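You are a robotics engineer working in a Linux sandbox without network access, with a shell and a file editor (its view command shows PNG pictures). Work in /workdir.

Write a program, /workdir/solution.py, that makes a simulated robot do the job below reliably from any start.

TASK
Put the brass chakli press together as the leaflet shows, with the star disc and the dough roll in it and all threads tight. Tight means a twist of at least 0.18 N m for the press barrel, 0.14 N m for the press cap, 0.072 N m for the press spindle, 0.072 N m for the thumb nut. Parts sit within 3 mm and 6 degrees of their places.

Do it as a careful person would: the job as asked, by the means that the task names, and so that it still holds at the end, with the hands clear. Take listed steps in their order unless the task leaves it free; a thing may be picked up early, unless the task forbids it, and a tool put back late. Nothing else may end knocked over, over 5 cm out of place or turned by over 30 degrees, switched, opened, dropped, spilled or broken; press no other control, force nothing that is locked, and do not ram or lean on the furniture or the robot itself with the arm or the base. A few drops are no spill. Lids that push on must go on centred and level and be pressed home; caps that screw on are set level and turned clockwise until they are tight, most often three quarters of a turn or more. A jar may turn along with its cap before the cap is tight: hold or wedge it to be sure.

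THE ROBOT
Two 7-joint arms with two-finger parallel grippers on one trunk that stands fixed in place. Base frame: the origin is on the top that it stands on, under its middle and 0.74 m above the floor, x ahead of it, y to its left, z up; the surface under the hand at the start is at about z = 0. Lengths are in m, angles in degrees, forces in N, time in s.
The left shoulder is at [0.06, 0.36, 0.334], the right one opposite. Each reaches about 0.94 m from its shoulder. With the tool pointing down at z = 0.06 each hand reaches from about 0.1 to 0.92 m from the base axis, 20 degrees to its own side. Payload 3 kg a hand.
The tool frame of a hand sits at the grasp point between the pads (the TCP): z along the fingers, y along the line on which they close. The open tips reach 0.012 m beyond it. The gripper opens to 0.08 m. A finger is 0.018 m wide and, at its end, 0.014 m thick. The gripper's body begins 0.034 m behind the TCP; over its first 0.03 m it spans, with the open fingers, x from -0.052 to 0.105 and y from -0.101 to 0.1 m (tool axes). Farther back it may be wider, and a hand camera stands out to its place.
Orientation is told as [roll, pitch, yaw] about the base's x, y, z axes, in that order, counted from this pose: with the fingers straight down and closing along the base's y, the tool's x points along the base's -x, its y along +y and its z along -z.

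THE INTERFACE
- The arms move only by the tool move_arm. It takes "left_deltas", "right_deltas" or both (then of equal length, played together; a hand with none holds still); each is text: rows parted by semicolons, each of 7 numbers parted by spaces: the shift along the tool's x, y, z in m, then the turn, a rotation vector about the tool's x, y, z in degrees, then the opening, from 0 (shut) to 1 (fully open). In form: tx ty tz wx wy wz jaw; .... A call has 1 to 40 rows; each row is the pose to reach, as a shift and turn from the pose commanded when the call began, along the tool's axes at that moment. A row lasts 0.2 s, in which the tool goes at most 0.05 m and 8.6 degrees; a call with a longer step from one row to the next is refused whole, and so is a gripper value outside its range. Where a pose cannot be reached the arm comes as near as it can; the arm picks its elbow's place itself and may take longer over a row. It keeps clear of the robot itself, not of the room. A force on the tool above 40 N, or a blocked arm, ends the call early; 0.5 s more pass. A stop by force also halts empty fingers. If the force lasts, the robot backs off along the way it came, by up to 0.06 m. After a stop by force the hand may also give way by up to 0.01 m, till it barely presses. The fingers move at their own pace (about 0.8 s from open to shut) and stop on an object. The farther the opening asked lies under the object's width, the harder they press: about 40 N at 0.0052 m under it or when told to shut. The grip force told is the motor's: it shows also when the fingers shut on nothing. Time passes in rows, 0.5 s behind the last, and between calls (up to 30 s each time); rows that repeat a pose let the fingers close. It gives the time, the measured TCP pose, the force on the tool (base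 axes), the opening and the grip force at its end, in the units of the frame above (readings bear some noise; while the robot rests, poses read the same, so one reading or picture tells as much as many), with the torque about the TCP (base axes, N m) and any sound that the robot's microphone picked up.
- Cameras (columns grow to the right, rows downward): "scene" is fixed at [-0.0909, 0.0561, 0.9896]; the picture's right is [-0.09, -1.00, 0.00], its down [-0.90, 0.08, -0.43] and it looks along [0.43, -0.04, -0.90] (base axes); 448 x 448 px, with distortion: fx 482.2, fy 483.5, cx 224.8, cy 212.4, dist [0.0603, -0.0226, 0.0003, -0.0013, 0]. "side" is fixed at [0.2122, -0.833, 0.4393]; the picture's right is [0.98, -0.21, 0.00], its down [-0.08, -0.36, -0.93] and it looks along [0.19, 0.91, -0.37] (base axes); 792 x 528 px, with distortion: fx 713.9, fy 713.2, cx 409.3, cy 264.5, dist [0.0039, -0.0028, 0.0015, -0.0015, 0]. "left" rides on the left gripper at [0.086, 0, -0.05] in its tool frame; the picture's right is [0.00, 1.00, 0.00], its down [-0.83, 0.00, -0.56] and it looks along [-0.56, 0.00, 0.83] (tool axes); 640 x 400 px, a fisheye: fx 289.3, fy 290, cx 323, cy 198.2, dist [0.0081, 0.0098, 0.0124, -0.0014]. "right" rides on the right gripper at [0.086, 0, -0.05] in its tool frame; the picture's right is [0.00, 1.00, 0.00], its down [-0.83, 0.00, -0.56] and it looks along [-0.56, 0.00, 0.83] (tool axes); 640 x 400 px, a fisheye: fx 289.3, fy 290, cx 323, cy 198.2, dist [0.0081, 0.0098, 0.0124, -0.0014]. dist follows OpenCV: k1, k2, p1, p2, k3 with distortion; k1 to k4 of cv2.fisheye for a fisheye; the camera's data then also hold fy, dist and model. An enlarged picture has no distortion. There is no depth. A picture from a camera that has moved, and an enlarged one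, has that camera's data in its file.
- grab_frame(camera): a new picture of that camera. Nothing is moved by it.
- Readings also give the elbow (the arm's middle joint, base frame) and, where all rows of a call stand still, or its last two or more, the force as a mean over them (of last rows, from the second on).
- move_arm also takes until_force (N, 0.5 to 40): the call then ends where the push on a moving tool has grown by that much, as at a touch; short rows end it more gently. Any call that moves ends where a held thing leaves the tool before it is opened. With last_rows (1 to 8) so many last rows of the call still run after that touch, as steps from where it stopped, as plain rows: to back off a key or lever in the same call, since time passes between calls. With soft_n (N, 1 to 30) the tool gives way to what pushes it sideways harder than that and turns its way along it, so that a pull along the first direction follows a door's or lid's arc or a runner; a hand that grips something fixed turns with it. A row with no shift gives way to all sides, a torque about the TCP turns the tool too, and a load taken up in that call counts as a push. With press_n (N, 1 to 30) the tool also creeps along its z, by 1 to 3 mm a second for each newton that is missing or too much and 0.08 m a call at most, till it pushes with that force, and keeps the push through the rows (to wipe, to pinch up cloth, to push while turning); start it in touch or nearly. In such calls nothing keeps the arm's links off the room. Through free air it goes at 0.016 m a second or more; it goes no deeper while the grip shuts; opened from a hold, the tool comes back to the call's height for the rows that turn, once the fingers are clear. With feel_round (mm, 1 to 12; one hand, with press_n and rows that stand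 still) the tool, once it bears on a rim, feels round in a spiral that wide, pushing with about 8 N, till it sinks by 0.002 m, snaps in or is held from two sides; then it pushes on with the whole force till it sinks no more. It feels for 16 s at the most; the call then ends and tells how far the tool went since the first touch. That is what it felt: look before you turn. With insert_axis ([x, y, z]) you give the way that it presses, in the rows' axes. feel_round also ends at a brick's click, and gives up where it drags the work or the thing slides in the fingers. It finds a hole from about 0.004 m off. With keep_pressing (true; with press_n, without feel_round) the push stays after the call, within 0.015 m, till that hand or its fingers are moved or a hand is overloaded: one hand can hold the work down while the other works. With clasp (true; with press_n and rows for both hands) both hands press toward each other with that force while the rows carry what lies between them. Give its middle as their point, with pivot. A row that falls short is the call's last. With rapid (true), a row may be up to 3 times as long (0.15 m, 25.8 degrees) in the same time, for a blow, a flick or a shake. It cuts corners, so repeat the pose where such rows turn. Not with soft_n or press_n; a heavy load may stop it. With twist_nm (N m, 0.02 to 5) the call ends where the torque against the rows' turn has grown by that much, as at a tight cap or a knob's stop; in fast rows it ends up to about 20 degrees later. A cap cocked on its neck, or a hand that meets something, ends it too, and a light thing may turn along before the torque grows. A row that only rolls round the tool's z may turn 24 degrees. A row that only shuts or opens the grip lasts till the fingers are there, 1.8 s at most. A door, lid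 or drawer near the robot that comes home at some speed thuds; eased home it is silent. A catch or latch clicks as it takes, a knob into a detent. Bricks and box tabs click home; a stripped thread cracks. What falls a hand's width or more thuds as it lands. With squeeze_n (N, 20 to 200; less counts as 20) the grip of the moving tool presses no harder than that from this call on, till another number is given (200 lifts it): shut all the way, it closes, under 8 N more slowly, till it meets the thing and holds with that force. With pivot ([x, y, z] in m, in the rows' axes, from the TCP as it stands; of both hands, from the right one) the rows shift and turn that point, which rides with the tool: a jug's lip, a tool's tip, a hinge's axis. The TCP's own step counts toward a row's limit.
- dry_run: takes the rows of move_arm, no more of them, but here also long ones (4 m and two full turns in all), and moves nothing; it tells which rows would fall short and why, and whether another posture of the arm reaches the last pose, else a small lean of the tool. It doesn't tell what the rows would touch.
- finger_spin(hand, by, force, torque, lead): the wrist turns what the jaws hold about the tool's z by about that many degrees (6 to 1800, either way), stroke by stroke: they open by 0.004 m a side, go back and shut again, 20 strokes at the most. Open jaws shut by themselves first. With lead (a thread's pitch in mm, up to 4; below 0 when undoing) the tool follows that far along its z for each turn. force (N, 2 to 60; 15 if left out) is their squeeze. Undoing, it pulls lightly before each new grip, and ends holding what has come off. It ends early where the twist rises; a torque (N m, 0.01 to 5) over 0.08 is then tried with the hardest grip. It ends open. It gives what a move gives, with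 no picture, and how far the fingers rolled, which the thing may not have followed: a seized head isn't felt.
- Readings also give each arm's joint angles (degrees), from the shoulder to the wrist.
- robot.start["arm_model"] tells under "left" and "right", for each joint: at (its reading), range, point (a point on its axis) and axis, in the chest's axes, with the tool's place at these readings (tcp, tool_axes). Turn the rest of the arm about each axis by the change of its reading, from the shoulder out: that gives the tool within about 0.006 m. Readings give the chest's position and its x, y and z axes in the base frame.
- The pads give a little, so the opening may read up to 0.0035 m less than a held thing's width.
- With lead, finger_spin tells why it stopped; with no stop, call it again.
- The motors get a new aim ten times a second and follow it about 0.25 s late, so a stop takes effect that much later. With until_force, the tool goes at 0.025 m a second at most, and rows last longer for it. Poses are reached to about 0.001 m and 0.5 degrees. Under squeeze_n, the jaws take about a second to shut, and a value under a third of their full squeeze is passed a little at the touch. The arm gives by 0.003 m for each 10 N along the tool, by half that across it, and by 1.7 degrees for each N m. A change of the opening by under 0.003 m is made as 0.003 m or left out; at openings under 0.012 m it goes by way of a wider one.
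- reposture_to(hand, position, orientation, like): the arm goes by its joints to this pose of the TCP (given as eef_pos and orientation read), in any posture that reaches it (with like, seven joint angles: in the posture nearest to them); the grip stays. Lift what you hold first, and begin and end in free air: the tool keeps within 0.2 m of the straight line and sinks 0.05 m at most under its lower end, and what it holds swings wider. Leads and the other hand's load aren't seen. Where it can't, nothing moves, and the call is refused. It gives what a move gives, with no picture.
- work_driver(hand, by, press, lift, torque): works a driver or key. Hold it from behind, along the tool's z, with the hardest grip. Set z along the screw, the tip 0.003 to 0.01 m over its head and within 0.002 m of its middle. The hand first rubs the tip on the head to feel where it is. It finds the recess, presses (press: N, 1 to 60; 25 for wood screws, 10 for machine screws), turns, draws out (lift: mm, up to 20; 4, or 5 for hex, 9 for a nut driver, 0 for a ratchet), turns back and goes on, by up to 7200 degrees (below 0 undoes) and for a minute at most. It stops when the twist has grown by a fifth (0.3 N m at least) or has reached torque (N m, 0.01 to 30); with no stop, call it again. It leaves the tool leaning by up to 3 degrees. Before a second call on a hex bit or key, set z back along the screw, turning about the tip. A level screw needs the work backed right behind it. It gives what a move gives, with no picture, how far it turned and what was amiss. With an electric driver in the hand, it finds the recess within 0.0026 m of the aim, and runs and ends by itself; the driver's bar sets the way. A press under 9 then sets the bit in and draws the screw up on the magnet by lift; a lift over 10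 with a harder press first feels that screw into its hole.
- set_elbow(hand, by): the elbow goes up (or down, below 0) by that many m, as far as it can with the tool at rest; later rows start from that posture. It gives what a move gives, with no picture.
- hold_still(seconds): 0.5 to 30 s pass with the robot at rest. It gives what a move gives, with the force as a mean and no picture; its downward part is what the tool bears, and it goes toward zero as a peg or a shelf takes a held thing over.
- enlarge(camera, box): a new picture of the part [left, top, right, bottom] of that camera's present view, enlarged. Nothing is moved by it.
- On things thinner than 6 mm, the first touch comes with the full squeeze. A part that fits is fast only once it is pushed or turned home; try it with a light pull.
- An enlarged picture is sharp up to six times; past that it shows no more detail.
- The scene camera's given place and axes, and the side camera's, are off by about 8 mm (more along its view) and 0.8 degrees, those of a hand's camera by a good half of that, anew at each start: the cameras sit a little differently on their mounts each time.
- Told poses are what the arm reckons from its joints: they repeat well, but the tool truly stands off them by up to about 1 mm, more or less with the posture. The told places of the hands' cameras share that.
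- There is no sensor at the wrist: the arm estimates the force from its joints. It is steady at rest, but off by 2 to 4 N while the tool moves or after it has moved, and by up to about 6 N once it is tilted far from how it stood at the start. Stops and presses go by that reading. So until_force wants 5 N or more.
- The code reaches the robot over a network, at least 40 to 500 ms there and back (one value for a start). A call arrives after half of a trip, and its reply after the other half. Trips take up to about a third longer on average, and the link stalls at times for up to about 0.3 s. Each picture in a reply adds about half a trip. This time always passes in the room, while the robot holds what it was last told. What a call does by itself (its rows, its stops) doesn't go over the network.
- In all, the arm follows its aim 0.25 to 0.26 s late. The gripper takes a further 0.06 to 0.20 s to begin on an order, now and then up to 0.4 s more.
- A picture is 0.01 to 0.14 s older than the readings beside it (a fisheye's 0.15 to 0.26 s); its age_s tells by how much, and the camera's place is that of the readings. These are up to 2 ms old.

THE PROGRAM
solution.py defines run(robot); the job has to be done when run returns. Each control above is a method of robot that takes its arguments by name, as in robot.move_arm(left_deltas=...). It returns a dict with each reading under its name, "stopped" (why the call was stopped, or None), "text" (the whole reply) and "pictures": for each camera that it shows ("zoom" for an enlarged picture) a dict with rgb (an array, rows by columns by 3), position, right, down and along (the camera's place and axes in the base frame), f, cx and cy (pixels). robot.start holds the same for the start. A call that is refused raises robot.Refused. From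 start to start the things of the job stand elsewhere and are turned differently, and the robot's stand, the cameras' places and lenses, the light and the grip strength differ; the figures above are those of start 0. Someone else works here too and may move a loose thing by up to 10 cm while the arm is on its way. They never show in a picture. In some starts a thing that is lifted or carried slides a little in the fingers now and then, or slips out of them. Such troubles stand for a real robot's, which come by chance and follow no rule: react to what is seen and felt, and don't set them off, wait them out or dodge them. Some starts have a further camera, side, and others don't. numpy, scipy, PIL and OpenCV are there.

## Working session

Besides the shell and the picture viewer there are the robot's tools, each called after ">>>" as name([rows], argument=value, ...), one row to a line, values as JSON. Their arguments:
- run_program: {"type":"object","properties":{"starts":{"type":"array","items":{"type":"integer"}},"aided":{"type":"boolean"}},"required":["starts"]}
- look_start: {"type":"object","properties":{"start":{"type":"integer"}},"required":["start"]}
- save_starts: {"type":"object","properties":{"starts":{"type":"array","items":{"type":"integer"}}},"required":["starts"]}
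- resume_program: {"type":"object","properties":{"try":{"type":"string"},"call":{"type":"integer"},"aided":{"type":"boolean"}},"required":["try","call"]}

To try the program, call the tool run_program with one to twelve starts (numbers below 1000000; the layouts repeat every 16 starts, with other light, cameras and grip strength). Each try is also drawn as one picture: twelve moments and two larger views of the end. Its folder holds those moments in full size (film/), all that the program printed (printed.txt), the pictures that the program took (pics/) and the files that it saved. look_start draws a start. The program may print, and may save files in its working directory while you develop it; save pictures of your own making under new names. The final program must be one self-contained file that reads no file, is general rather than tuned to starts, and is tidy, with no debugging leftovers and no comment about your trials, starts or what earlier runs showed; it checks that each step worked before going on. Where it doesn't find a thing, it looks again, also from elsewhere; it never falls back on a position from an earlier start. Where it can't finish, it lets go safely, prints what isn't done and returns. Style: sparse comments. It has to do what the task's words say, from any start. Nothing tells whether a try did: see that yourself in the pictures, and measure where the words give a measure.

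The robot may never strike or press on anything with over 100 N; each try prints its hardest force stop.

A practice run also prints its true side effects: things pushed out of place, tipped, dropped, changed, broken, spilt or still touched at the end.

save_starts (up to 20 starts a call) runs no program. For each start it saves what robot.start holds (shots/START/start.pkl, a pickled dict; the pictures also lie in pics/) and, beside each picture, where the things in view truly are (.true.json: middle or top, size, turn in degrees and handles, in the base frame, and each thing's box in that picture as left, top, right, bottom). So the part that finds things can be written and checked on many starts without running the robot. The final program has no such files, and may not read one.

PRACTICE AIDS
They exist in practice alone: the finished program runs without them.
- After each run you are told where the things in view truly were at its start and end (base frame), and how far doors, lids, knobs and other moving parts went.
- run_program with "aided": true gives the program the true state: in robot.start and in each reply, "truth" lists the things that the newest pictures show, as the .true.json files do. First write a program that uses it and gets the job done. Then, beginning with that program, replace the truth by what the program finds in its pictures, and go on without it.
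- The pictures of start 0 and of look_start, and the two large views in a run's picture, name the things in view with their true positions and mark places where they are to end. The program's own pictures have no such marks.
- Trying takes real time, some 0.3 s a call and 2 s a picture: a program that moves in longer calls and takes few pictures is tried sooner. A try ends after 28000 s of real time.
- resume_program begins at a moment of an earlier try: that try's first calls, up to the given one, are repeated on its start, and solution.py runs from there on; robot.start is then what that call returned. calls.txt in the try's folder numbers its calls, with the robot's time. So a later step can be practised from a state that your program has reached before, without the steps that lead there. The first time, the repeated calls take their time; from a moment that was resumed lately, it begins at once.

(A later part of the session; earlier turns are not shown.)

```bash
cd /workdir && cat src/e_vision.py src/f_find.py
```

```text
# ---------------------------------------------------------------- seeing

def ramp(x, low, high):
    return np.clip((x - low) / (high - low), 0, 1)


def hues(rgb):
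    """Yellowness, which wood and white share and brass exceeds, and depth of colour."""
    red, green, blue = np.moveaxis(np.log(cv2.GaussianBlur(rgb.astype(np.float32), (0, 0), 0.7) + 5), -1, 0)
    return 2 * green - red - blue, red - blue


def learn_colours(hand, views):
    upper = np.vstack([v.rgb[:len(v.rgb) * 3 // 5] for v in views])
    yellow, deep = (h[upper.max(axis=2) > 35] for h in hues(upper))
    bright = upper.min(axis=2)[upper.max(axis=2) > 35]
    white = np.median(deep[bright > np.percentile(bright, 93)])
    hand.colours = np.median(yellow), white, np.percentile(deep[deep > white + 0.3], 70)


def likeness(view, tint):
    """For each pixel, how much it looks like brass, dough, the crank's knob or a white board."""
    if not view.maps:
        plain, white, wood = view.hand.colours
        yellow, deep = hues(view.rgb)
        yellow, glare = yellow - plain, view.rgb[..., :2].min(axis=2) > 247
        brass = np.maximum(ramp(yellow, 0.12, 0.4), ramp(deep - wood, 0.3, 0.6) * ramp(yellow, -0.45, -0.3))
        brass[glare] = np.maximum(brass[glare], 0.6)
        knob = ramp(-cv2.GaussianBlur(yellow, (0, 0), 1.2), 0.1, 0.22) * ramp(deep - white, 0.25, 0.45)
        glow = view.rgb[..., 1] - view.rgb[..., 2].astype(np.float32)
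        maps = {"lit": ramp(glow, 0, np.median(glow[brass > 0.9]) + 1 if brass.max() > 0.9 else 80),
                "brass": brass, "dough": ramp(yellow, 0.08, 0.3), "crank": np.maximum(brass, knob), "knob": knob,
                "white": ramp(deep - white, 0.36, 0.14) * (1 - brass), "deep": ramp(deep - white, 0, 2.55)}
        view.maps.update({key: np.uint8(255 * value) for key, value in maps.items()})
    return view.maps[tint]


def sample(picture, pixels):
    flat = np.clip(pixels, -1e4, 1e4).astype(np.float32).reshape(-1, 2)
    padded = np.zeros((-(-len(flat) // 256) * 256 + 256, 2), np.float32)
    padded[:len(flat)] = flat
    values = cv2.remap(picture, padded.reshape(-1, 256, 2), None, cv2.INTER_LINEAR, borderMode=cv2.BORDER_REPLICATE)
    return values.reshape(len(padded), -1)[:len(flat)].reshape(pixels.shape[:-1] + picture.shape[2:]) / np.float32(255)


def hand_boxes(gap):
    """The fingers and the palm, as boxes (low corner, high corner) in the tool's frame."""
    boxes = [((-0.034, -0.103, -0.11), (0.034, 0.103, -0.0335))]
    for x, y, z in (((0.0098, (-0.001, 0.0145), (-0.009, 0.0125))), (0.0105, (0.002, 0.021), (-0.02, -0.005)),
                    (0.0115, (0.0, 0.028), (-0.036, -0.018))):
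        boxes += [((-x, gap / 2 + y[0], z[0]), (x, gap / 2 + y[1], z[1])),
                  ((-x, -gap / 2 - y[1], z[0]), (x, -gap / 2 - y[0], z[1]))]
    return np.array(boxes)


def pierces(eye, points, boxes):
    rays = points - eye
    slowness = 1 / np.where(np.abs(rays) < 1e-9, 1e-9, rays)
    hit = np.zeros(len(points), bool)
    for low, high in boxes:
        a, b = (low - eye) * slowness, (high - eye) * slowness
        enter, leave = np.minimum(a, b).max(axis=1), np.maximum(a, b).min(axis=1)
        hit |= (enter < leave) & (leave > 0) & (enter < 1)
    return hit


def hidden(view, points):
    """Which points the robot itself hides from a view."""
    eye = view.camera[:3, 3]
    to_tool = inverse(view.tool)
    hit = pierces(apply(to_tool, eye), apply(to_tool, points), hand_boxes(view.gap))
    length = norm(points - eye)
    rays = (points - eye) / length[:, None]
    centres, radii = view.shades[:, :3] - eye, view.shades[:, 3]
    ahead = (centres @ view.camera[:3, 2] > 0) & (norm(centres) > radii)
    for centre, radius in zip(centres[ahead], radii[ahead]):
        along = rays @ centre
        hit |= (along > 0) & (along < length) & (centre @ centre - along ** 2 < radius ** 2)
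    return hit


def hull(points, view, camera):
    pixels = view.project(points, camera)
    order = cv2.convexHull(pixels.astype(np.float32), returnPoints=False)[:, 0]
    order = np.append(order, order[0])
    sides = np.diff(pixels[order], axis=0)
    return points[order], pixels[order][:-1], unit(sides[:, ::-1] * (1, -1)), norm(sides)


def outside(pixels, corners, normals):
    return (pixels @ normals.T - np.sum(corners * normals, axis=1)).max(axis=1)


def masks(view, shape):
    """The silhouettes of the other known things, against which no edge can be told."""
    pieces = [apply(t.where, piece) for t in view.others if t.shape not in shape.members for piece in t.shape.pieces]
    return [hull(piece, view, view.camera)[1:3] for piece in pieces
            if np.all((piece - view.camera[:3, 3]) @ view.camera[:3, 2] > 0.01)
            and view.inside(view.project(piece), -len(view.rgb) // 4).any()]


def outline(shape, where, view, camera, count, covers=()):
    """Points on the visible silhouette of a shape, their pixels and outward normals."""
    solids = [hull(apply(where, piece), view, camera) for piece in shape.pieces]
    bores = [hull(apply(where, loop), view, camera) for loop in shape.bore]
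    spacing = max(sum(h[3].sum() for h in solids) / count, 1.0)
    found = []
    for group, sign in ((solids, 1), (bores, -1)):
        for own in group[:shape.bright]:
            corners, _, normals, lengths = own
            ends = np.cumsum(lengths)
            along = np.arange(min(spacing, ends[-1]) / 2, ends[-1], spacing)
            k = np.searchsorted(ends, along)
            points = corners[k + 1] + ((ends[k] - along) / lengths[k])[:, None] * (corners[k] - corners[k + 1])
            pixels = view.project(points, camera)
            keep = view.inside(pixels, 4)
            for other in group:
                if other is not own:
                    keep &= sign * outside(pixels + 0.3 * sign * normals[k], *other[1:3]) > 0
            found.append(np.hstack([points, pixels, sign * normals[k]])[keep])
    found = np.vstack(found)
    for cover in covers:
        found = found[outside(found[:, 3:5], *cover) > 2]
    found = found[~hidden(view, found[:, :3]) & ((found[:, :3] - camera[:3, 3]) @ camera[:3, 2] > 0.02)]
    return found[:, :3], found[:, 3:5], found[:, 5:]


def find_edges(view, tint, pixels, normals, reach):
    """Along each normal: how far out the thing's edge lies, in pixels, and how clear it is."""
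    stride = max(reach / 10, 0.7)
    width = 3
    offsets = stride * np.arange(-np.ceil(reach / stride) - width + 0.5, np.ceil(reach / stride) + width)
    profile = sample(likeness(view, tint), pixels[:, None] + offsets[:, None] * normals[:, None])
    total = np.pad(np.cumsum(profile, axis=1), ((0, 0), (1, 0)))
    drop = (2 * total[:, width:-width] - total[:, :-2 * width] - total[:, 2 * width:]) / width
    places = offsets[width - 1:-width] + stride / 2
    best = np.argmax(drop * np.exp(-0.4 * (places / reach) ** 2), axis=1)
    rows = np.arange(len(pixels))
    edge, clarity = places[best], ramp(drop[rows, best], 0.15, 0.55)
    if stride < 1.5:
        fine = np.arange(-4, 4.1, 0.5)
        colours = sample(view.rgb, pixels[:, None] + (edge[:, None] + fine)[..., None] * normals[:, None])
        slope = norm(colours[:, 3:] - colours[:, :-3])
        middles = (fine[3:] + fine[:-3]) / 2
        peak = np.argmax(slope * np.exp(-0.5 * (middles / 1.8) ** 2), axis=1)
        near = np.abs(middles - middles[peak][:, None]) < 1.1
        weight = near * np.maximum(slope - 0.5 * slope[rows, peak][:, None], 0) + 1e-9
        edge = edge + weight @ middles / weight.sum(axis=1)
        clarity = clarity * (0.25 + 0.75 * ramp(slope[rows, peak], 0.015, 0.06))
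    return edge, clarity


def fit(thing, views, reaches, slack=(0.03, 30.0), wobble=0.3 * MM, count=120, calibrate=False):
    """Moves a thing till its outline meets the edges in all views.

    slack tells how far it may shift (m) and turn (degrees), in all or for each of the base's axes;
    wobble how far each camera may stand off its told place. With calibrate, the mount moves too.
    """
    shape, where = thing.shape, thing.where
    covers = [masks(view, shape) for view in views]
    sigma = np.concatenate([np.broadcast_to(slack[0], 3), np.radians(np.broadcast_to(slack[1], 3)),
                            np.full(3, 0.008), np.full(3, 0.015), np.full(3 * len(views), wobble)])
    if not calibrate:
        sigma[6:12] = 1e-8
    moved = np.zeros(len(sigma))
    support = seen = 0.0
    for reach in reaches:
        middle = apply(where, shape.middle)
        rows, misses, weights, scales, allowed = [], [], [], [], []
        for k, view in enumerate(views):
            camera = pose(moved[12 + 3 * k:15 + 3 * k]) @ view.camera
            scale = view.f / norm(middle - camera[:3, 3])
            points, pixels, normals = outline(shape, where, view, camera, count, covers[k])
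            if len(points) < 5:
                continue
            span = max(reach * scale, 2.5)
            miss, clarity = find_edges(view, shape.tint, pixels, normals, span)
            local = apply(inverse(camera), points)
            pull = view.f / local[:, 2:] * np.column_stack([normals, -np.sum(normals * local[:, :2], 1) / local[:, 2]])
            world = pull @ camera[:3, :3].T
            row = np.zeros((len(points), len(sigma)))
            push = -world @ camera[:3, :3]
            row[:, :12] = np.hstack([world, np.cross(points - middle, world),
                                     push, np.cross(local, push)])
            row[:, 12 + 3 * k:15 + 3 * k] = -world
            rows.append(row), misses.append(miss), weights.append(clarity)
            scales.append(np.full(len(points), max(0.3 * span, 0.8)))
            allowed.append(np.full(len(points), max(0.5 * span, 0.6 * MM * scale, 1.3)))
        if not rows:
            return Thing(shape, where, 0.0)
        rows, misses, weights, scales = (np.concatenate(part) for part in (rows, misses, weights, scales))
        rows, step = rows * sigma, np.zeros(len(sigma))
        for tightness in (2.0, 1.0, 0.7):
            agree = 1 / (1 + ((misses - rows @ step) / (tightness * scales)) ** 2) ** 2
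            weighted = rows.T * (weights * agree * 40 / count / scales ** 2)
            step = np.linalg.solve(weighted @ rows + np.eye(len(sigma)), weighted @ misses - moved / sigma)
        support = np.sum((weights > 0.2) * (np.abs(misses - rows @ step) < np.concatenate(allowed)))
        seen = len(misses)
        step *= sigma
        moved += step
        where = pose(middle) @ twist(step[:6]) @ pose(-middle) @ where
        if calibrate:
            views[0].hand.mount = views[0].hand.mount @ twist(step[6:12])
    return Thing(shape, where, support / max(seen, 0.3 * count))


COARSE = np.array([9, 7, 5, 4, 3, 2, 1.5]) * MM
FINE = np.array([4, 3, 2, 1.4, 1, 0.7, 0.5, 0.4]) * MM


def open_centre(disc, views):
    """How much of a disc's middle is cut out."""
    a = np.linspace(0, 2 * np.pi, 16, endpoint=False)
    spots = apply(disc.where, [(r * np.cos(b), r * np.sin(b), DISC.height / 2) for r in (2 * MM, 4 * MM) for b in a])
    values = [sample(likeness(v, "brass"), v.project(spots)).mean() for v in views
              if v.inside(v.project(spots)).all() and not hidden(v, spots).any()]
    return 1 - np.median(values) if values else 0.0


def bead_lead(barrel, views):
    """By how many times the shading is rougher at the barrel's upper end, where the bead belongs."""
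    roughness = np.full(2, 0.003)
    for view in views:
        eye = apply(inverse(barrel.where), view.camera[:3, 3])
        around = np.arctan2(eye[1], eye[0]) + np.radians(np.arange(-50, 51, 4))[:, None]
        band = np.arange(10.5, 21, 0.5)
        for end, heights in enumerate((band, 90 - band)):
            spots = np.stack(np.broadcast_arrays(25 * np.cos(around), 25 * np.sin(around), heights), axis=-1) * MM
            shade = sample(cv2.GaussianBlur(view.rgb, (0, 0), 1), view.project(apply(barrel.where, spots)))
            shade = cv2.blur(np.log(shade.sum(axis=-1) + 0.05), (1, 5))
            roughness[end] += np.median(np.abs(shade[:, 4:] - 2 * shade[:, 2:-2] + shade[:, :-4]).mean(axis=1))
    return roughness[1] / roughness[0]


def contrast(view, starts, ends):
    """How clearly the picture changes across each of some straight edges."""
    a, b = view.project(starts), view.project(ends)
    along = a[..., None, :] + np.linspace(0.1, 0.9, 12)[:, None] * (b - a)[..., None, :]
    width = max(1.5, 0.25 * MM * view.f / norm(np.mean(starts.reshape(-1, 3), axis=0) - view.camera[:3, 3]))
    across = width * unit((b - a)[..., ::-1] * (1, -1))[..., None, :]
    near, far = (np.log(sample(view.rgb, along + side * across) + 0.03) for side in (-1, 1))
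    return np.sqrt(norm((near - far).mean(axis=-2)))


def square_heading(spindle, views):
    """The heading of the flats on the spindle's square."""
    yaws = np.arange(90.0)
    low, high = (np.array([apply(spindle.where @ turn(EZ, yaw + 45), ring_of(4, 5.4 * MM, z * MM)) for yaw in yaws])
                 for z in (84, 93.8))
    score = sum(contrast(v, high, ends).sum(axis=1) for v in views for ends in (low, np.roll(high, 1, axis=1)))
    score = sum(np.roll(score, k) * (4 - abs(k)) for k in range(-3, 4))
    return heading(spindle.where) + yaws[score.argmax()]


# ---------------------------------------------------------------- finding things in wide views

class Plan:
    """The table top seen from above, as a grid on which the views vote."""

    def __init__(self, views, low, high, cell):
        self.views, self.low, self.cell = views, np.array(low), cell
        axes = [np.arange(a, b, cell) for a, b in zip(low, high)]
        self.grid = np.stack(np.meshgrid(*axes, indexing="ij"), axis=-1)
        self.layers = {}

    def layer(self, tint, z, blind=None):
        """How well the views agree that the tint fills each cell at this height."""
        if (tint, z) not in self.layers:
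            points = np.column_stack([self.grid.reshape(-1, 2), np.full(self.grid[..., 0].size, z)])
            total, count = np.zeros(len(points)), np.zeros(len(points))
            for view in self.views:
                pixels = view.project(points)
                seen = view.inside(pixels, 1)
                seen[seen] = ~hidden(view, points[seen])
                if tint == "bare":
                    value = np.maximum(*(sample(likeness(view, t), pixels[seen]) for t in ("white", "brass")))
                else:
                    value = sample(likeness(view, tint), pixels[seen])
                total[seen] += value
                count[seen] += 1
            agreed = (total / np.maximum(count, 1)) ** 3 * (count >= min(2, len(self.views)))
            if blind is not None:
                agreed *= blind.distance(points) > 0.004
            self.layers[tint, z] = agreed.reshape(self.grid.shape[:2]).astype(np.float32)
        return self.layers[tint, z]

    def match(self, shape, where, heights, tint, band, blind=None):
        """For each cell, how well a shape set there is filled inside and free around."""
        n = int(np.ceil((norm(apply(where, shape.points)[:, :2]).max() + band) / self.cell))
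        patch = np.stack(np.meshgrid(*[np.arange(-n, n + 1) * self.cell] * 2, indexing="ij"), axis=-1)
        score, inner, outer = [], 0, 0
        for z in heights:
            local = apply(inverse(where), np.dstack([patch, np.full(patch.shape[:2], z)]))
            filled = shape.distance(local) < 0.3 * self.cell
            if shape.bore:
                filled &= norm(local[..., :2]) > 0.019
            around = cv2.distanceTransform(np.uint8(~filled), cv2.DIST_L2, 3) * self.cell
            free = (around > 1.1 * self.cell) & (around < band + self.cell)
            score.append((self.layer(tint, z, blind), filled, free))
            inner, outer = inner + filled.sum(), outer + free.sum()
        return sum(cv2.filter2D(layer, -1, np.float32(filled / max(inner, 1) - 0.8 * free / max(outer, 1)),
                                borderType=cv2.BORDER_CONSTANT) for layer, filled, free in score)

    def peaks(self, scores, poses, count, apart):
        best, which = np.max(scores, axis=0), np.argmax(scores, axis=0)
        found = []
        for _ in range(count):
            cell = np.unravel_index(best.argmax(), best.shape)
            if best[cell] < 0.12:
                break
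            found.append((best[cell], shift(*self.grid[cell]) @ poses[which[cell]]))
            best[norm(self.grid - self.grid[cell]) < apart] = -1
        return found


FLAT = ((0.03, 0.03, 0.0005), (0.05, 0.05, 10))


def find_furniture(views):
    """The leaflet on its easel and the two boards."""
    plan = Plan(views, (0.05, -0.55), (0.75, 0.6), 6 * MM)
    poses = [turn(EZ, yaw) for yaw in range(-30, 31, 3)]
    found = plan.peaks([plan.match(LEAFLET, p, [0.002], "bare", 0.02) for p in poses], poses, 2, 0.05)
    leaflets = [fit(Thing(LEAFLET, where), views, 2 * COARSE, FLAT, 1 * MM) for _, where in found]
    if not leaflets:
        raise Trouble("the leaflet is not in sight")
    leaflet = max(leaflets, key=lambda t: t.quality)
    plan.layers.clear()
    poses = [turn(EZ, yaw) for yaw in range(-90, 90, 5)]
    scores = [plan.match(BOARD, p, [0.006], "bare", 0.015, leaflet) for p in poses]
    boards = [max((fit(Thing(BOARD, where @ turn(EZ, yaw)), views, 1.5 * COARSE, FLAT, 1 * MM) for yaw in (0, 90)),
                  key=lambda t: t.quality) for _, where in plan.peaks(scores, poses, 2, 0.2)]
    return leaflet, boards


def ground(boards, points):
    """The height of whatever flat top lies under the points."""
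    points = np.array(points, float)
    points[..., 2] = BOARD.height / 2
    return BOARD.height * np.any([np.zeros(points.shape[:-1], bool)] + [b.distance(points) < 0 for b in boards], axis=0)


def filling(thing, views, tint):
    """The mean likeness of a tint inside a thing's silhouette."""
    inner = np.vstack([p[::7] * 0.75 + 0.25 * p.mean(axis=0) for p in thing.shape.pieces[:thing.shape.bright]])
    if thing.shape.bore:
        inner[:, :2] = unit(inner[:, :2]) * 0.025
    points = apply(thing.where, inner)
    values = []
    for view in views:
        pixels = view.project(points)
        seen = view.inside(pixels) & ~hidden(view, points)
        for cover in masks(view, thing.shape):
            seen &= outside(pixels, *cover) > 0
        values += list(sample(likeness(view, tint), pixels[seen]))
    return np.mean(values) if values else 0.0


def judge(thing, views):
    """Weighs a fit's edges by how well its colour suits the part."""
    suits = ramp(filling(thing, views, thing.shape.tint), 0.2, 0.8)
    if thing.shape is CRANK:
        knob = Thing(KNOB, thing.where)
        suits *= 0.5 + 0.5 * ramp(filling(knob, views, "knob") - 0.3 * filling(knob, views, "white"), 0.0, 0.25)
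    return replace(thing, quality=thing.quality * suits)


def candidates(plan, shape, leaflet, boards, count=3):
    """Fits of a part at the likeliest places, for each way in which it can rest."""
    found = []
    rests = shape.rests()
    lifts = [0.004] * len(rests)
    if shape is DISC:
        rests, lifts = [rests[0]] * 2, [0.004, BOARD.height + PEDESTAL.height]
    if shape is SPINDLE:
        lifts[0] = BOARD.height
    for rest, lift in zip(rests, lifts):
        on_axis = shape.turned and abs(rest[2, 2]) > 0.99
        poses = [shift(z=lift) @ turn(EZ, yaw) @ rest for yaw in ([0] if on_axis else range(0, 360, 15))]
        top = apply(poses[0], shape.points)[:, 2].max()
        heights = [z for z in (0.005, 0.011, 0.017, 0.023, 0.032, 0.044, 0.06, 0.08, 0.1) if lift < z < top]
        if shape is SPINDLE and on_axis:
            heights = [z for z in heights if z > 0.05]
        tint = "crank" if shape is CRANK else shape.tint
        scores = [plan.match(shape, p, heights, tint, 0.006, leaflet) for p in poses]
        peaks = plan.peaks(scores, poses, count + 2 * (shape is DISC) + on_axis, 0.025)
        for score, where in peaks:
            if score > 0.5 * peaks[0][0]:
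                thing = Thing(shape, where)
                ways = [thing] + [thing.turned(EZ, 180)] * (shape is CRANK)
                found += [refit(way, plan.views, boards) for way in ways]
    return found


def refit(thing, views, boards):
    near = sorted(views, key=lambda v: norm(v.camera[:3, 3] - thing.middle))
    near = [v for v in near if v.inside(v.project(thing.middle), 5) and not hidden(v, thing.middle[None])[0]][:4]
    thing = judge(fit(thing, near, COARSE, (0.01, 15), 0.7 * MM, 60), near)
    points = apply(thing.where, thing.shape.points)
    air = np.min(points[:, 2] - ground(boards, points))
    afloat = abs(air) > 0.005 and not (thing.shape is DISC and abs(air - PEDESTAL.height) < 0.004)
    return replace(thing, quality=thing.quality * (0.5 if afloat else 1) * (len(near) > 1))


def overlap(a, b):
    """How deep two things stand in each other."""
    if norm(a.middle - b.middle) > a.shape.reach + b.shape.reach:
        return 0.0
    if norm(a.middle - b.middle) < 0.014:
        return np.inf
    return -min(x.distance(np.vstack([apply(y.where, y.shape.points[::5]), y.middle])).min() for x, y in ((a, b), (b, a)))


def choose(found, wanted, known=()):
    """The best fits that do not stand in each other, as many of each shape as wanted."""
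    chosen = []
    for thing in sorted(found, key=lambda t: -t.quality * t.shape.reach ** 0.15):
        room = wanted.count(thing.shape) > sum(t.shape is thing.shape for t in chosen)
        if room and thing.quality > 0.25 and all(overlap(thing, t) < 0.004 for t in [*chosen, *known]):
            chosen.append(thing)
    return chosen
```

```bash
cd /workdir && cat src/g_motion.py src/h_grips.py
```

```text
# ---------------------------------------------------------------- keeping clear

def hand_balls(gap):
    """The gripper as balls (x, y, z, radius) in the tool's frame; the pads come first."""
    half = gap / 2 / MM
    pads = [(x, side * (half + y), z, 3) for side in (-1, 1) for x in (-6, 0, 6) for y in (3, 11) for z in (9, 2, -5)]
    rest = [(x, side * (half + y), z, 7) for side in (-1, 1) for x in (-4, 4)
            for y, z in ((13, -13), (15, -21), (10, -29), (20, -29))]
    rest += [(x, y, -44, 10) for x in (-12, 12) for y in range(-91, 92, 14)]
    rest += [(x, y, z, 18) for y in range(-84, 85, 21) for z in (-55, -78, -100)
             for x in (np.interp(abs(y), (16, 84), (-34, -12)), np.interp(abs(y), (40, 84), (17, 11)))]
    rest += [(93, 0, -61, 25), (62, 0, -78, 12), (42, 0, -85, 12), (-40, 35, -135, 28), (-40, -35, -135, 28)]
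    return np.array(pads + rest) * MM


PAD_BALLS = 36
POST = np.array([(0.02, 0, 0.04, 0.07), (0.035, 0, 0.09, 0.05)] + [(0, 0, z, 0.045) for z in np.arange(0.12, 0.9, 0.04)])


def between(points, radii, balls):
    squares = np.sum(points ** 2, -1)[..., None] + np.sum(balls[:, :3] ** 2, -1) - 2 * points @ balls[:, :3].T
    return (np.sqrt(np.maximum(squares, 0)) - balls[:, 3]).min(axis=-1) - radii


class Room:
    """What is known to stand on the table, and the ways round it."""

    def __init__(self, hands):
        self.hands = hands
        self.leaflet = None
        self.boards, self.stands, self.things, self.press = [], [], [], []
        self.solid = np.vstack([POST] + [hand.arm.column for hand in hands])

    def clearance(self, points, radii, skip=(), floor=True):
        """The least distance of each set of balls from the table, the robot's trunk and all things."""
        radii = np.broadcast_to(radii, points.shape[:-1])
        room = np.minimum(points[..., 2] - radii if floor else np.inf, between(points, radii, self.solid))
        if self.leaflet is not None:
            unseen_corner = np.maximum(0.38 - points[..., 0], 0.55 - np.abs(points[..., 1]))
            behind_leaflet = self.leaflet.middle[0] + 0.09 - points[..., 0]
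            room = np.minimum(room, np.minimum(unseen_corner, behind_leaflet) - radii)
        for thing in [self.leaflet, *self.boards, *self.stands, *self.things, *self.press]:
            if thing is not None and thing.shape not in skip:
                near = norm(points - thing.middle) - radii < thing.shape.reach + 0.1
                room[near] = np.minimum(room[near], thing.distance(points[near]) - radii[near])
        return room.min(axis=-1)

    def tool_clearance(self, tools, gap, load=None, skip=()):
        balls = hand_balls(gap)
        if load is not None:
            points = apply(load.where, load.shape.points[::9])
            balls = np.vstack([balls, np.column_stack([points, np.zeros(len(points))])])
        tools = np.asarray(tools)
        return np.concatenate([self.clearance(balls[:, :3] @ part[:, :3, :3].transpose(0, 2, 1) + part[:, None, :3, 3],
                                              balls[:, 3], skip) for part in np.array_split(tools, len(tools) // 200 + 1)])

    def arm_clearance(self, hand, postures, planning=False):
        """How far an arm stays from the room, itself and the other arm, which plans take as parked."""
        arm, other = hand.arm, hand.other
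        idle = PARKED if planning else other.joints
        links, tools = arm.balls(postures), arm.forward(postures)
        balls = hand_balls(FULL_GAP)[PAD_BALLS::3]
        palm = balls[:, :3] @ tools[:, :3, :3].transpose(0, 2, 1) + tools[:, None, :3, 3]
        outer = arm.link_of > 3
        room = self.clearance(links[:, outer], arm.radii[outer])
        room = np.minimum(room, between(links, arm.radii, POST).min(axis=1))
        neighbour = np.vstack([np.c_[other.arm.balls(idle)[0], other.arm.radii],
                               np.c_[apply(other.arm.forward(idle)[0], balls[:, :3]), balls[:, 3]]])
        for points, radii in ((links, arm.radii), (palm, balls[:, 3])):
            room = np.minimum(room, between(points, radii, neighbour).min(axis=1) - 0.012)
        inner = slice(0, 10)
        own = norm(palm[:, :, None] - links[:, None, inner]) - balls[:, 3, None] - arm.radii[inner]
        return np.minimum(room, own.min(axis=(1, 2)))

    def postures(self, hand, paths, near=None):
        """For each path of tool poses the easiest clear postures along it, and a cost (inf where there are none)."""
        paths = np.asarray(paths)
        q, cost = hand.arm.postures(paths[:, 0])
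        kinds = cost.shape[1]
        q, cost = q.reshape(-1, 7), cost.ravel()
        if near is not None:
            cost = cost + norm((q - near) * (1, 1, 1, 1, 1, 1, 0.4)) / 150
        along = np.repeat(q[:, None], paths.shape[1], axis=1)
        for k in range(paths.shape[1]):
            live = np.flatnonzero(np.isfinite(cost))
            if len(live) == 0:
                break
            if k:
                along[live, k], reached = hand.arm.solve(paths[live // kinds, k], along[live, k - 1], rounds=8)
                fine = reached & (hand.arm.margin(along[live, k]).min(axis=1) > 2.5)
                cost[live] += np.where(fine, np.maximum(0, hand.arm.strain(along[live, k]) - cost[live]), np.inf)
            room = self.arm_clearance(hand, along[live, k], planning=True)
            cost[live] += np.where(room > 0.004, 1 - ramp(room, 0.004, 0.03), np.inf)
        best = cost.reshape(-1, kinds).argmin(axis=1) + kinds * np.arange(len(paths))
        return along[best], cost[best]

    def passable(self, hand, a, b, margin):
        count = int(np.abs(b - a).max() / 2.5) + 2
        postures = np.linspace(a, b, count)
        tools = hand.arm.forward(postures)
        places = tools[:, :3, 3]
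        needed = np.minimum(margin + 0.1 * norm(places - places[0]), margin + 0.1 * norm(places - places[-1]))
        return bool(np.all(self.tool_clearance(tools, hand.opening, hand.load) >= np.minimum(needed, 0.025))
                    and np.all(self.arm_clearance(hand, postures) >= min(margin, 0.002)))

    def route(self, hand, goal):
        """Postures that lead to the goal without a touch, by the shortest of some ways."""
        start = hand.joints
        ends = hand.arm.forward(np.array([start, goal]))
        margin = min(0.008, self.tool_clearance(ends, hand.opening, hand.load).min() - 0.002,
                     self.arm_clearance(hand, np.array([start, goal])).min() - 0.002)
        if self.passable(hand, start, goal, margin):
            return [goal]
        stops = []
        for q, tool in zip((start, goal), ends):
            raised = np.array([shift(z=rise) @ tool for rise in (0.05, 0.12, 0.22)])
            found, reached = hand.arm.solve(raised, np.tile(q, (3, 1)), 0.5, 20)
            stops.append([q] + list(found[reached]))
        middle = ends[:, :3, 3].mean(axis=0)
        spots = [(x, y, z) for x in (0.3, 0.42) for y in (middle[1], *ends[:, 1, 3]) for z in (0.3, 0.42)]
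        found, cost = self.postures(hand, [[pointing_down(spot, 0)] for spot in spots])
        overhead = [np.append(q[0, :6], (start[6] + goal[6]) / 2) for q in found[np.isfinite(cost)]]
        overhead.append(PARKED)
        ways = [[start, a, *via, b, goal] for a in stops[0] for b in stops[1] for via in [[]] + [[q] for q in overhead]]
        tested = {}
        for way in sorted(ways, key=lambda w: sum(d + 25 * (d > 0) for d in np.abs(np.diff(w, axis=0)).max(axis=1))):
            legs = [(a, b) for a, b in zip(way, way[1:]) if a is not b]
            for a, b in legs:
                if (id(a), id(b)) not in tested:
                    tested[id(a), id(b)] = self.passable(hand, a, b, margin)
                if not tested[id(a), id(b)]:
                    break
            else:
                return [b for _, b in legs]
        raise Trouble(f"no clear way for the {hand.name} arm")

    def drive(self, hand, goal):
        if np.abs(goal - hand.joints).max() > (3.0 if goal is PARKED else 0.3):
            for posture in self.route(hand, goal):
                hand.repose(posture)

    def travel(self, hand, goal):
        self.drive(hand.other, PARKED)
        self.drive(hand, goal)

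    def look(self, hand, points, margin):
        holders = [t for t in self.stands if t.shape is HOLDER]
        return hand.look(points, margin, [*self.things, *self.press, *holders])

    def circle(self, hand, tools, swing):
        """Two clear postures at the lowest of some tool poses, with the wrist rolled between them, or None."""
        paths = np.array([[tool @ turn(EZ, roll) for roll in (0, swing / 2, swing)] for tool in tools])
        near = self.tool_clearance(paths.reshape(-1, 4, 4), hand.opening, hand.load)
        paths = paths[near.reshape(-1, 3).min(axis=1) > 0.012]
        if len(paths):
            postures, cost = self.postures(hand, paths, hand.joints)
            if np.isfinite(cost.min()):
                return postures[np.argmin(cost + 20 * paths[:, 0, 2, 3]), [0, 2]]
        return None

    def vantage(self, hand, eyes, target):
        """The easiest clear posture in which the camera looks at the target from one of the given places."""
        tools = np.array([frame(eye, np.subtract(target, eye)) @ turn(EZ, roll) @ turn(EX, -10) @ inverse(LENS)
                          for eye in eyes for roll in range(0, 360, 30)])
        tools = tools[self.tool_clearance(tools, hand.opening, hand.load) > 0.02]
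        if len(tools):
            found, cost = self.postures(hand, tools[:, None], hand.joints)
            cost = cost + (angle(tools[:, :3, 2], -EZ) / 45) ** 2
            if np.isfinite(cost.min()):
                return found[cost.argmin(), 0]
        raise Trouble(f"the {hand.name} camera cannot get to look there")


# ---------------------------------------------------------------- choosing grips

@dataclass(eq=False)
class Grip:
    """The tool on a part: turned round the part's axis, then slanted off it about the closing line."""
    where: np.ndarray
    width: float
    around: float
    slant: float
    cost: float


def grips(width, height, slants=(0,), backs=(0,), arounds=range(0, 360, 15), x=0):
    return [Grip(shift(x * MM, 0, height * MM) @ turn(EZ, around) @ turn(EY, slant) @ pose(axes=TOOL_DOWN)
                 @ shift(z=-back * MM), width * MM, around, slant, back / 6)
            for around in arounds for slant in slants for back in backs]


def either_way(low, high):
    return [sign * slant for slant in range(low, high + 1, 5) for sign in (-1, 1)]


WORKING_GRIPS = {
    DISC: grips(48, 8), BARREL: grips(50, 78), DOUGH: grips(39.5, 48), PISTON: grips(14, 29), CAP: grips(22, 27),
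    SPINDLE: grips(18, 79), CRANK: grips(20, 14, arounds=(0,)), NUT: grips(23, 14.5), RING: grips(58, 14),
}
RIGHTING_GRIPS = {
    BARREL: grips(50, 74, either_way(25, 70)) + grips(50, 16, either_way(110, 155)),
    DOUGH: grips(40.5, 31, either_way(0, 75)),
    PISTON: grips(14, 24, either_way(0, 110), (0, 3, 6)),
    CAP: grips(58, 7, either_way(0, 180), (0, 3, 6)),
    SPINDLE: grips(18, 76, either_way(25, 75), (0, 3, 6)),
    CRANK: grips(17.5, 30, either_way(0, 130), (0, 3, 6), x=60),
    NUT: grips(23, 9, either_way(0, 180), (0, 3, 6)),
    DISC: [], RING: grips(58, 7, either_way(0, 180), (0, 3, 6)),
}
MAY_LEAN = {BARREL: 5, DOUGH: 10, PISTON: 25, CAP: 25, SPINDLE: 0, CRANK: 20, NUT: 20, RING: 20}
APPROACH = 0.05


@dataclass
class Pick:
    cost: float
    grip: Grip
    opening: float
    hand: Hand = None
    postures: np.ndarray = None


def tidy_frame(thing):
    """Gives a round part the frame whose x points highest, so that grips square to the table are among its grips."""
    if not thing.shape.turned:
        return thing
    where = thing.where
    if thing.shape is DOUGH and where[2, 2] < -0.5:
        where = flipped(thing).where
    return replace(thing, where=frame(where[:3, 3], where[:3, 2], EZ if abs(where[2, 2]) < 0.97 else EX))


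def flipped(thing):
    middle = shift(z=thing.shape.height / 2)
    return replace(thing, where=thing.where @ middle @ turn(EX, 180) @ inverse(middle))


def clear_picks(room, thing, choice):
    """The grips that the open hand can get to without a touch, the best first."""
    choice = [g for g in choice if (thing.where @ g.where)[2, 2] < -0.45 and abs((thing.where @ g.where)[2, 1]) < 0.55]
    picks = []
    for spare, extra in ((0.016, 0.0), (0.008, 0.8)):
        for width in {g.width for g in choice}:
            group, opening = [g for g in choice if g.width == width], min(width + spare, FULL_GAP)
            tools = np.array([thing.where @ g.where for g in group])
            near = room.tool_clearance(tools, opening)
            live = np.flatnonzero(near > 0.0012)
            for back in (0.015, 0.03, APPROACH):
                if len(live):
                    near[live] = np.minimum(near[live], room.tool_clearance(tools[live] @ shift(z=-back), opening))
            picks += [Pick(g.cost + extra + 2 * (1 - ramp(d, 0.001, 0.007)) + 3 * abs(t[2, 1]) + (t[2, 2] + 1), g, opening)
                      for g, d, t in zip(group, near, tools) if d > 0.0012]
    return sorted(picks, key=lambda p: p.cost)


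def reachable_picks(room, thing, picks, hands, busy):
    """The picks with the hand and the postures for each, the best first."""
    found = []
    for hand in hands if picks else ():
        tools = [thing.where @ p.grip.where for p in picks]
        postures, costs = room.postures(hand, [[t @ shift(z=-APPROACH), t, shift(z=0.07) @ t] for t in tools])
        found += [replace(p, cost=p.cost + cost + 0.5 * (hand is not busy), hand=hand, postures=q)
                  for p, q, cost in zip(picks, postures, costs) if np.isfinite(cost)]
    return sorted(found, key=lambda p: p.cost)


def grounded(shape, where):
    """The same pose with the part's middle over the origin and its lowest point at z = 0."""
    middle = apply(where, shape.middle)
    return shift(-middle[0], -middle[1], -apply(where, shape.points)[:, 2].min()) @ where


def way_to_set_down(shape, grip, tilt):
    """The pose nearest to a tilt at which the part can be let go with the hand clear of a flat top, and its lean."""
    balls = hand_balls(min(grip.width + 0.016, FULL_GAP))
    for leaning in range(0, MAY_LEAN[shape] + 1, 5):
        where = grounded(shape, turn(EY, -np.sign(grip.slant) * (tilt + leaning)) @ turn(EZ, -grip.around))
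        tool = where @ grip.where
        if tool[2, 2] < -0.4 and np.min(apply(tool, balls[:, :3])[:, 2] - balls[:, 3]) > 0.002:
            return where, leaning
    return None, np.inf


def free_spots(room, shape):
    """Level places with room round them to set a part down and take it again from above."""
    spots = np.array([(x, y, 0.0) for x in np.arange(0.17, 0.45, 0.02) for y in np.arange(-0.36, 0.37, 0.02)])
    spread = norm((shape.points - shape.middle)[:, :2]).max()
    rim = np.array([(np.cos(a), np.sin(a), 0) for a in np.linspace(0, 2 * np.pi, 12, endpoint=False)])
    heights = ground(room.boards, spots[:, None] + (spread + 0.008) * rim)
    spots[:, 2] = heights[:, 0]
    space = room.clearance(spots[:, None] + (0, 0, 0.02), 0.0, [BOARD, shape], floor=False) - spread
    keep = (np.ptp(heights, axis=1) == 0) & (space > 0.02)
    return spots[keep], 2 * (1 - ramp(space[keep], 0.02, 0.07))


def plan_set_down(room, pick, thing, where):
    """Where on the table the held part is best set down in that pose: the place, the postures and a cost."""
    spots, costs = free_spots(room, thing.shape)
    costs = costs + 4 * norm(spots - thing.middle) + 6 * np.maximum(0, norm(spots[:, :2] - (0.3, 0)) - 0.15)
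    order = np.argsort(costs)[:36]
    places = np.array([pose(spots[k]) @ turn(EZ, yaw) @ where for k in order for yaw in range(0, 360, 30)])
    if not len(places):
        return None, None, np.inf
    tools = places @ pick.grip.where
    near = np.minimum(*(room.tool_clearance(tools @ shift(z=-back), pick.opening, skip=[thing.shape]) for back in (0, APPROACH)))
    start = thing.where @ pick.grip.where
    swing = norm(rotvec(start[:3, :3].T @ tools[:, :3, :3]))
    costs = np.where(near > 0.0015, np.repeat(costs[order], 12) + 2 * (1 - ramp(near, 0.002, 0.012)) + 0.3 * swing, np.inf)
    costs = costs.reshape(-1, 12)
    best = [12 * spot + yaw for yaw in range(12) for spot in np.argsort(costs[:, yaw])[[0, len(costs) // 4]]
            if np.isfinite(costs[spot, yaw])]
    if not best:
        return None, None, np.inf
    paths = [[shift(z=0.04) @ tools[k], tools[k], tools[k] @ shift(z=-APPROACH)] for k in best]
    postures, strain = room.postures(pick.hand, paths, pick.postures[-1])
    total = costs.ravel()[best] + strain
    return places[best[total.argmin()]], postures[total.argmin()], total.min()


def plan_righting(room, thing, hands, busy):
    """A pick and a place that leave the part upright, or else on its side if it stands on its head."""
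    things = [thing] + [tidy_frame(flipped(thing))] * int(thing.shape is DOUGH and abs(thing.where[2, 2]) < 0.5)
    for tilt in (0, 90)[:1 + int(lean(thing.where) > 120)]:
        found = []
        for variant in things:
            picks, ways = clear_picks(room, variant, RIGHTING_GRIPS[thing.shape]), {}
            for pick in picks:
                ways[pick.grip], leaning = way_to_set_down(thing.shape, pick.grip, tilt)
                pick.cost += leaning / 8
            picks = sorted((p for p in picks if np.isfinite(p.cost)), key=lambda p: p.cost)
            picks = picks[:8] + picks[8:72:4]
            found += [(p, variant, ways[p.grip]) for p in reachable_picks(room, variant, picks, hands, busy)]
        plans = []
        for pick, variant, where in sorted(found, key=lambda f: f[0].cost)[:10]:
            place, postures, cost = plan_set_down(room, pick, variant, where)
            if np.isfinite(cost):
                plans.append((pick.cost + cost, variant, pick, place, postures))
            if len(plans) == 3:
                break
        if plans:
            return min(plans, key=lambda p: p[0])[1:]
    raise Trouble(f"the {thing.shape.name} cannot be taken where it lies")
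```

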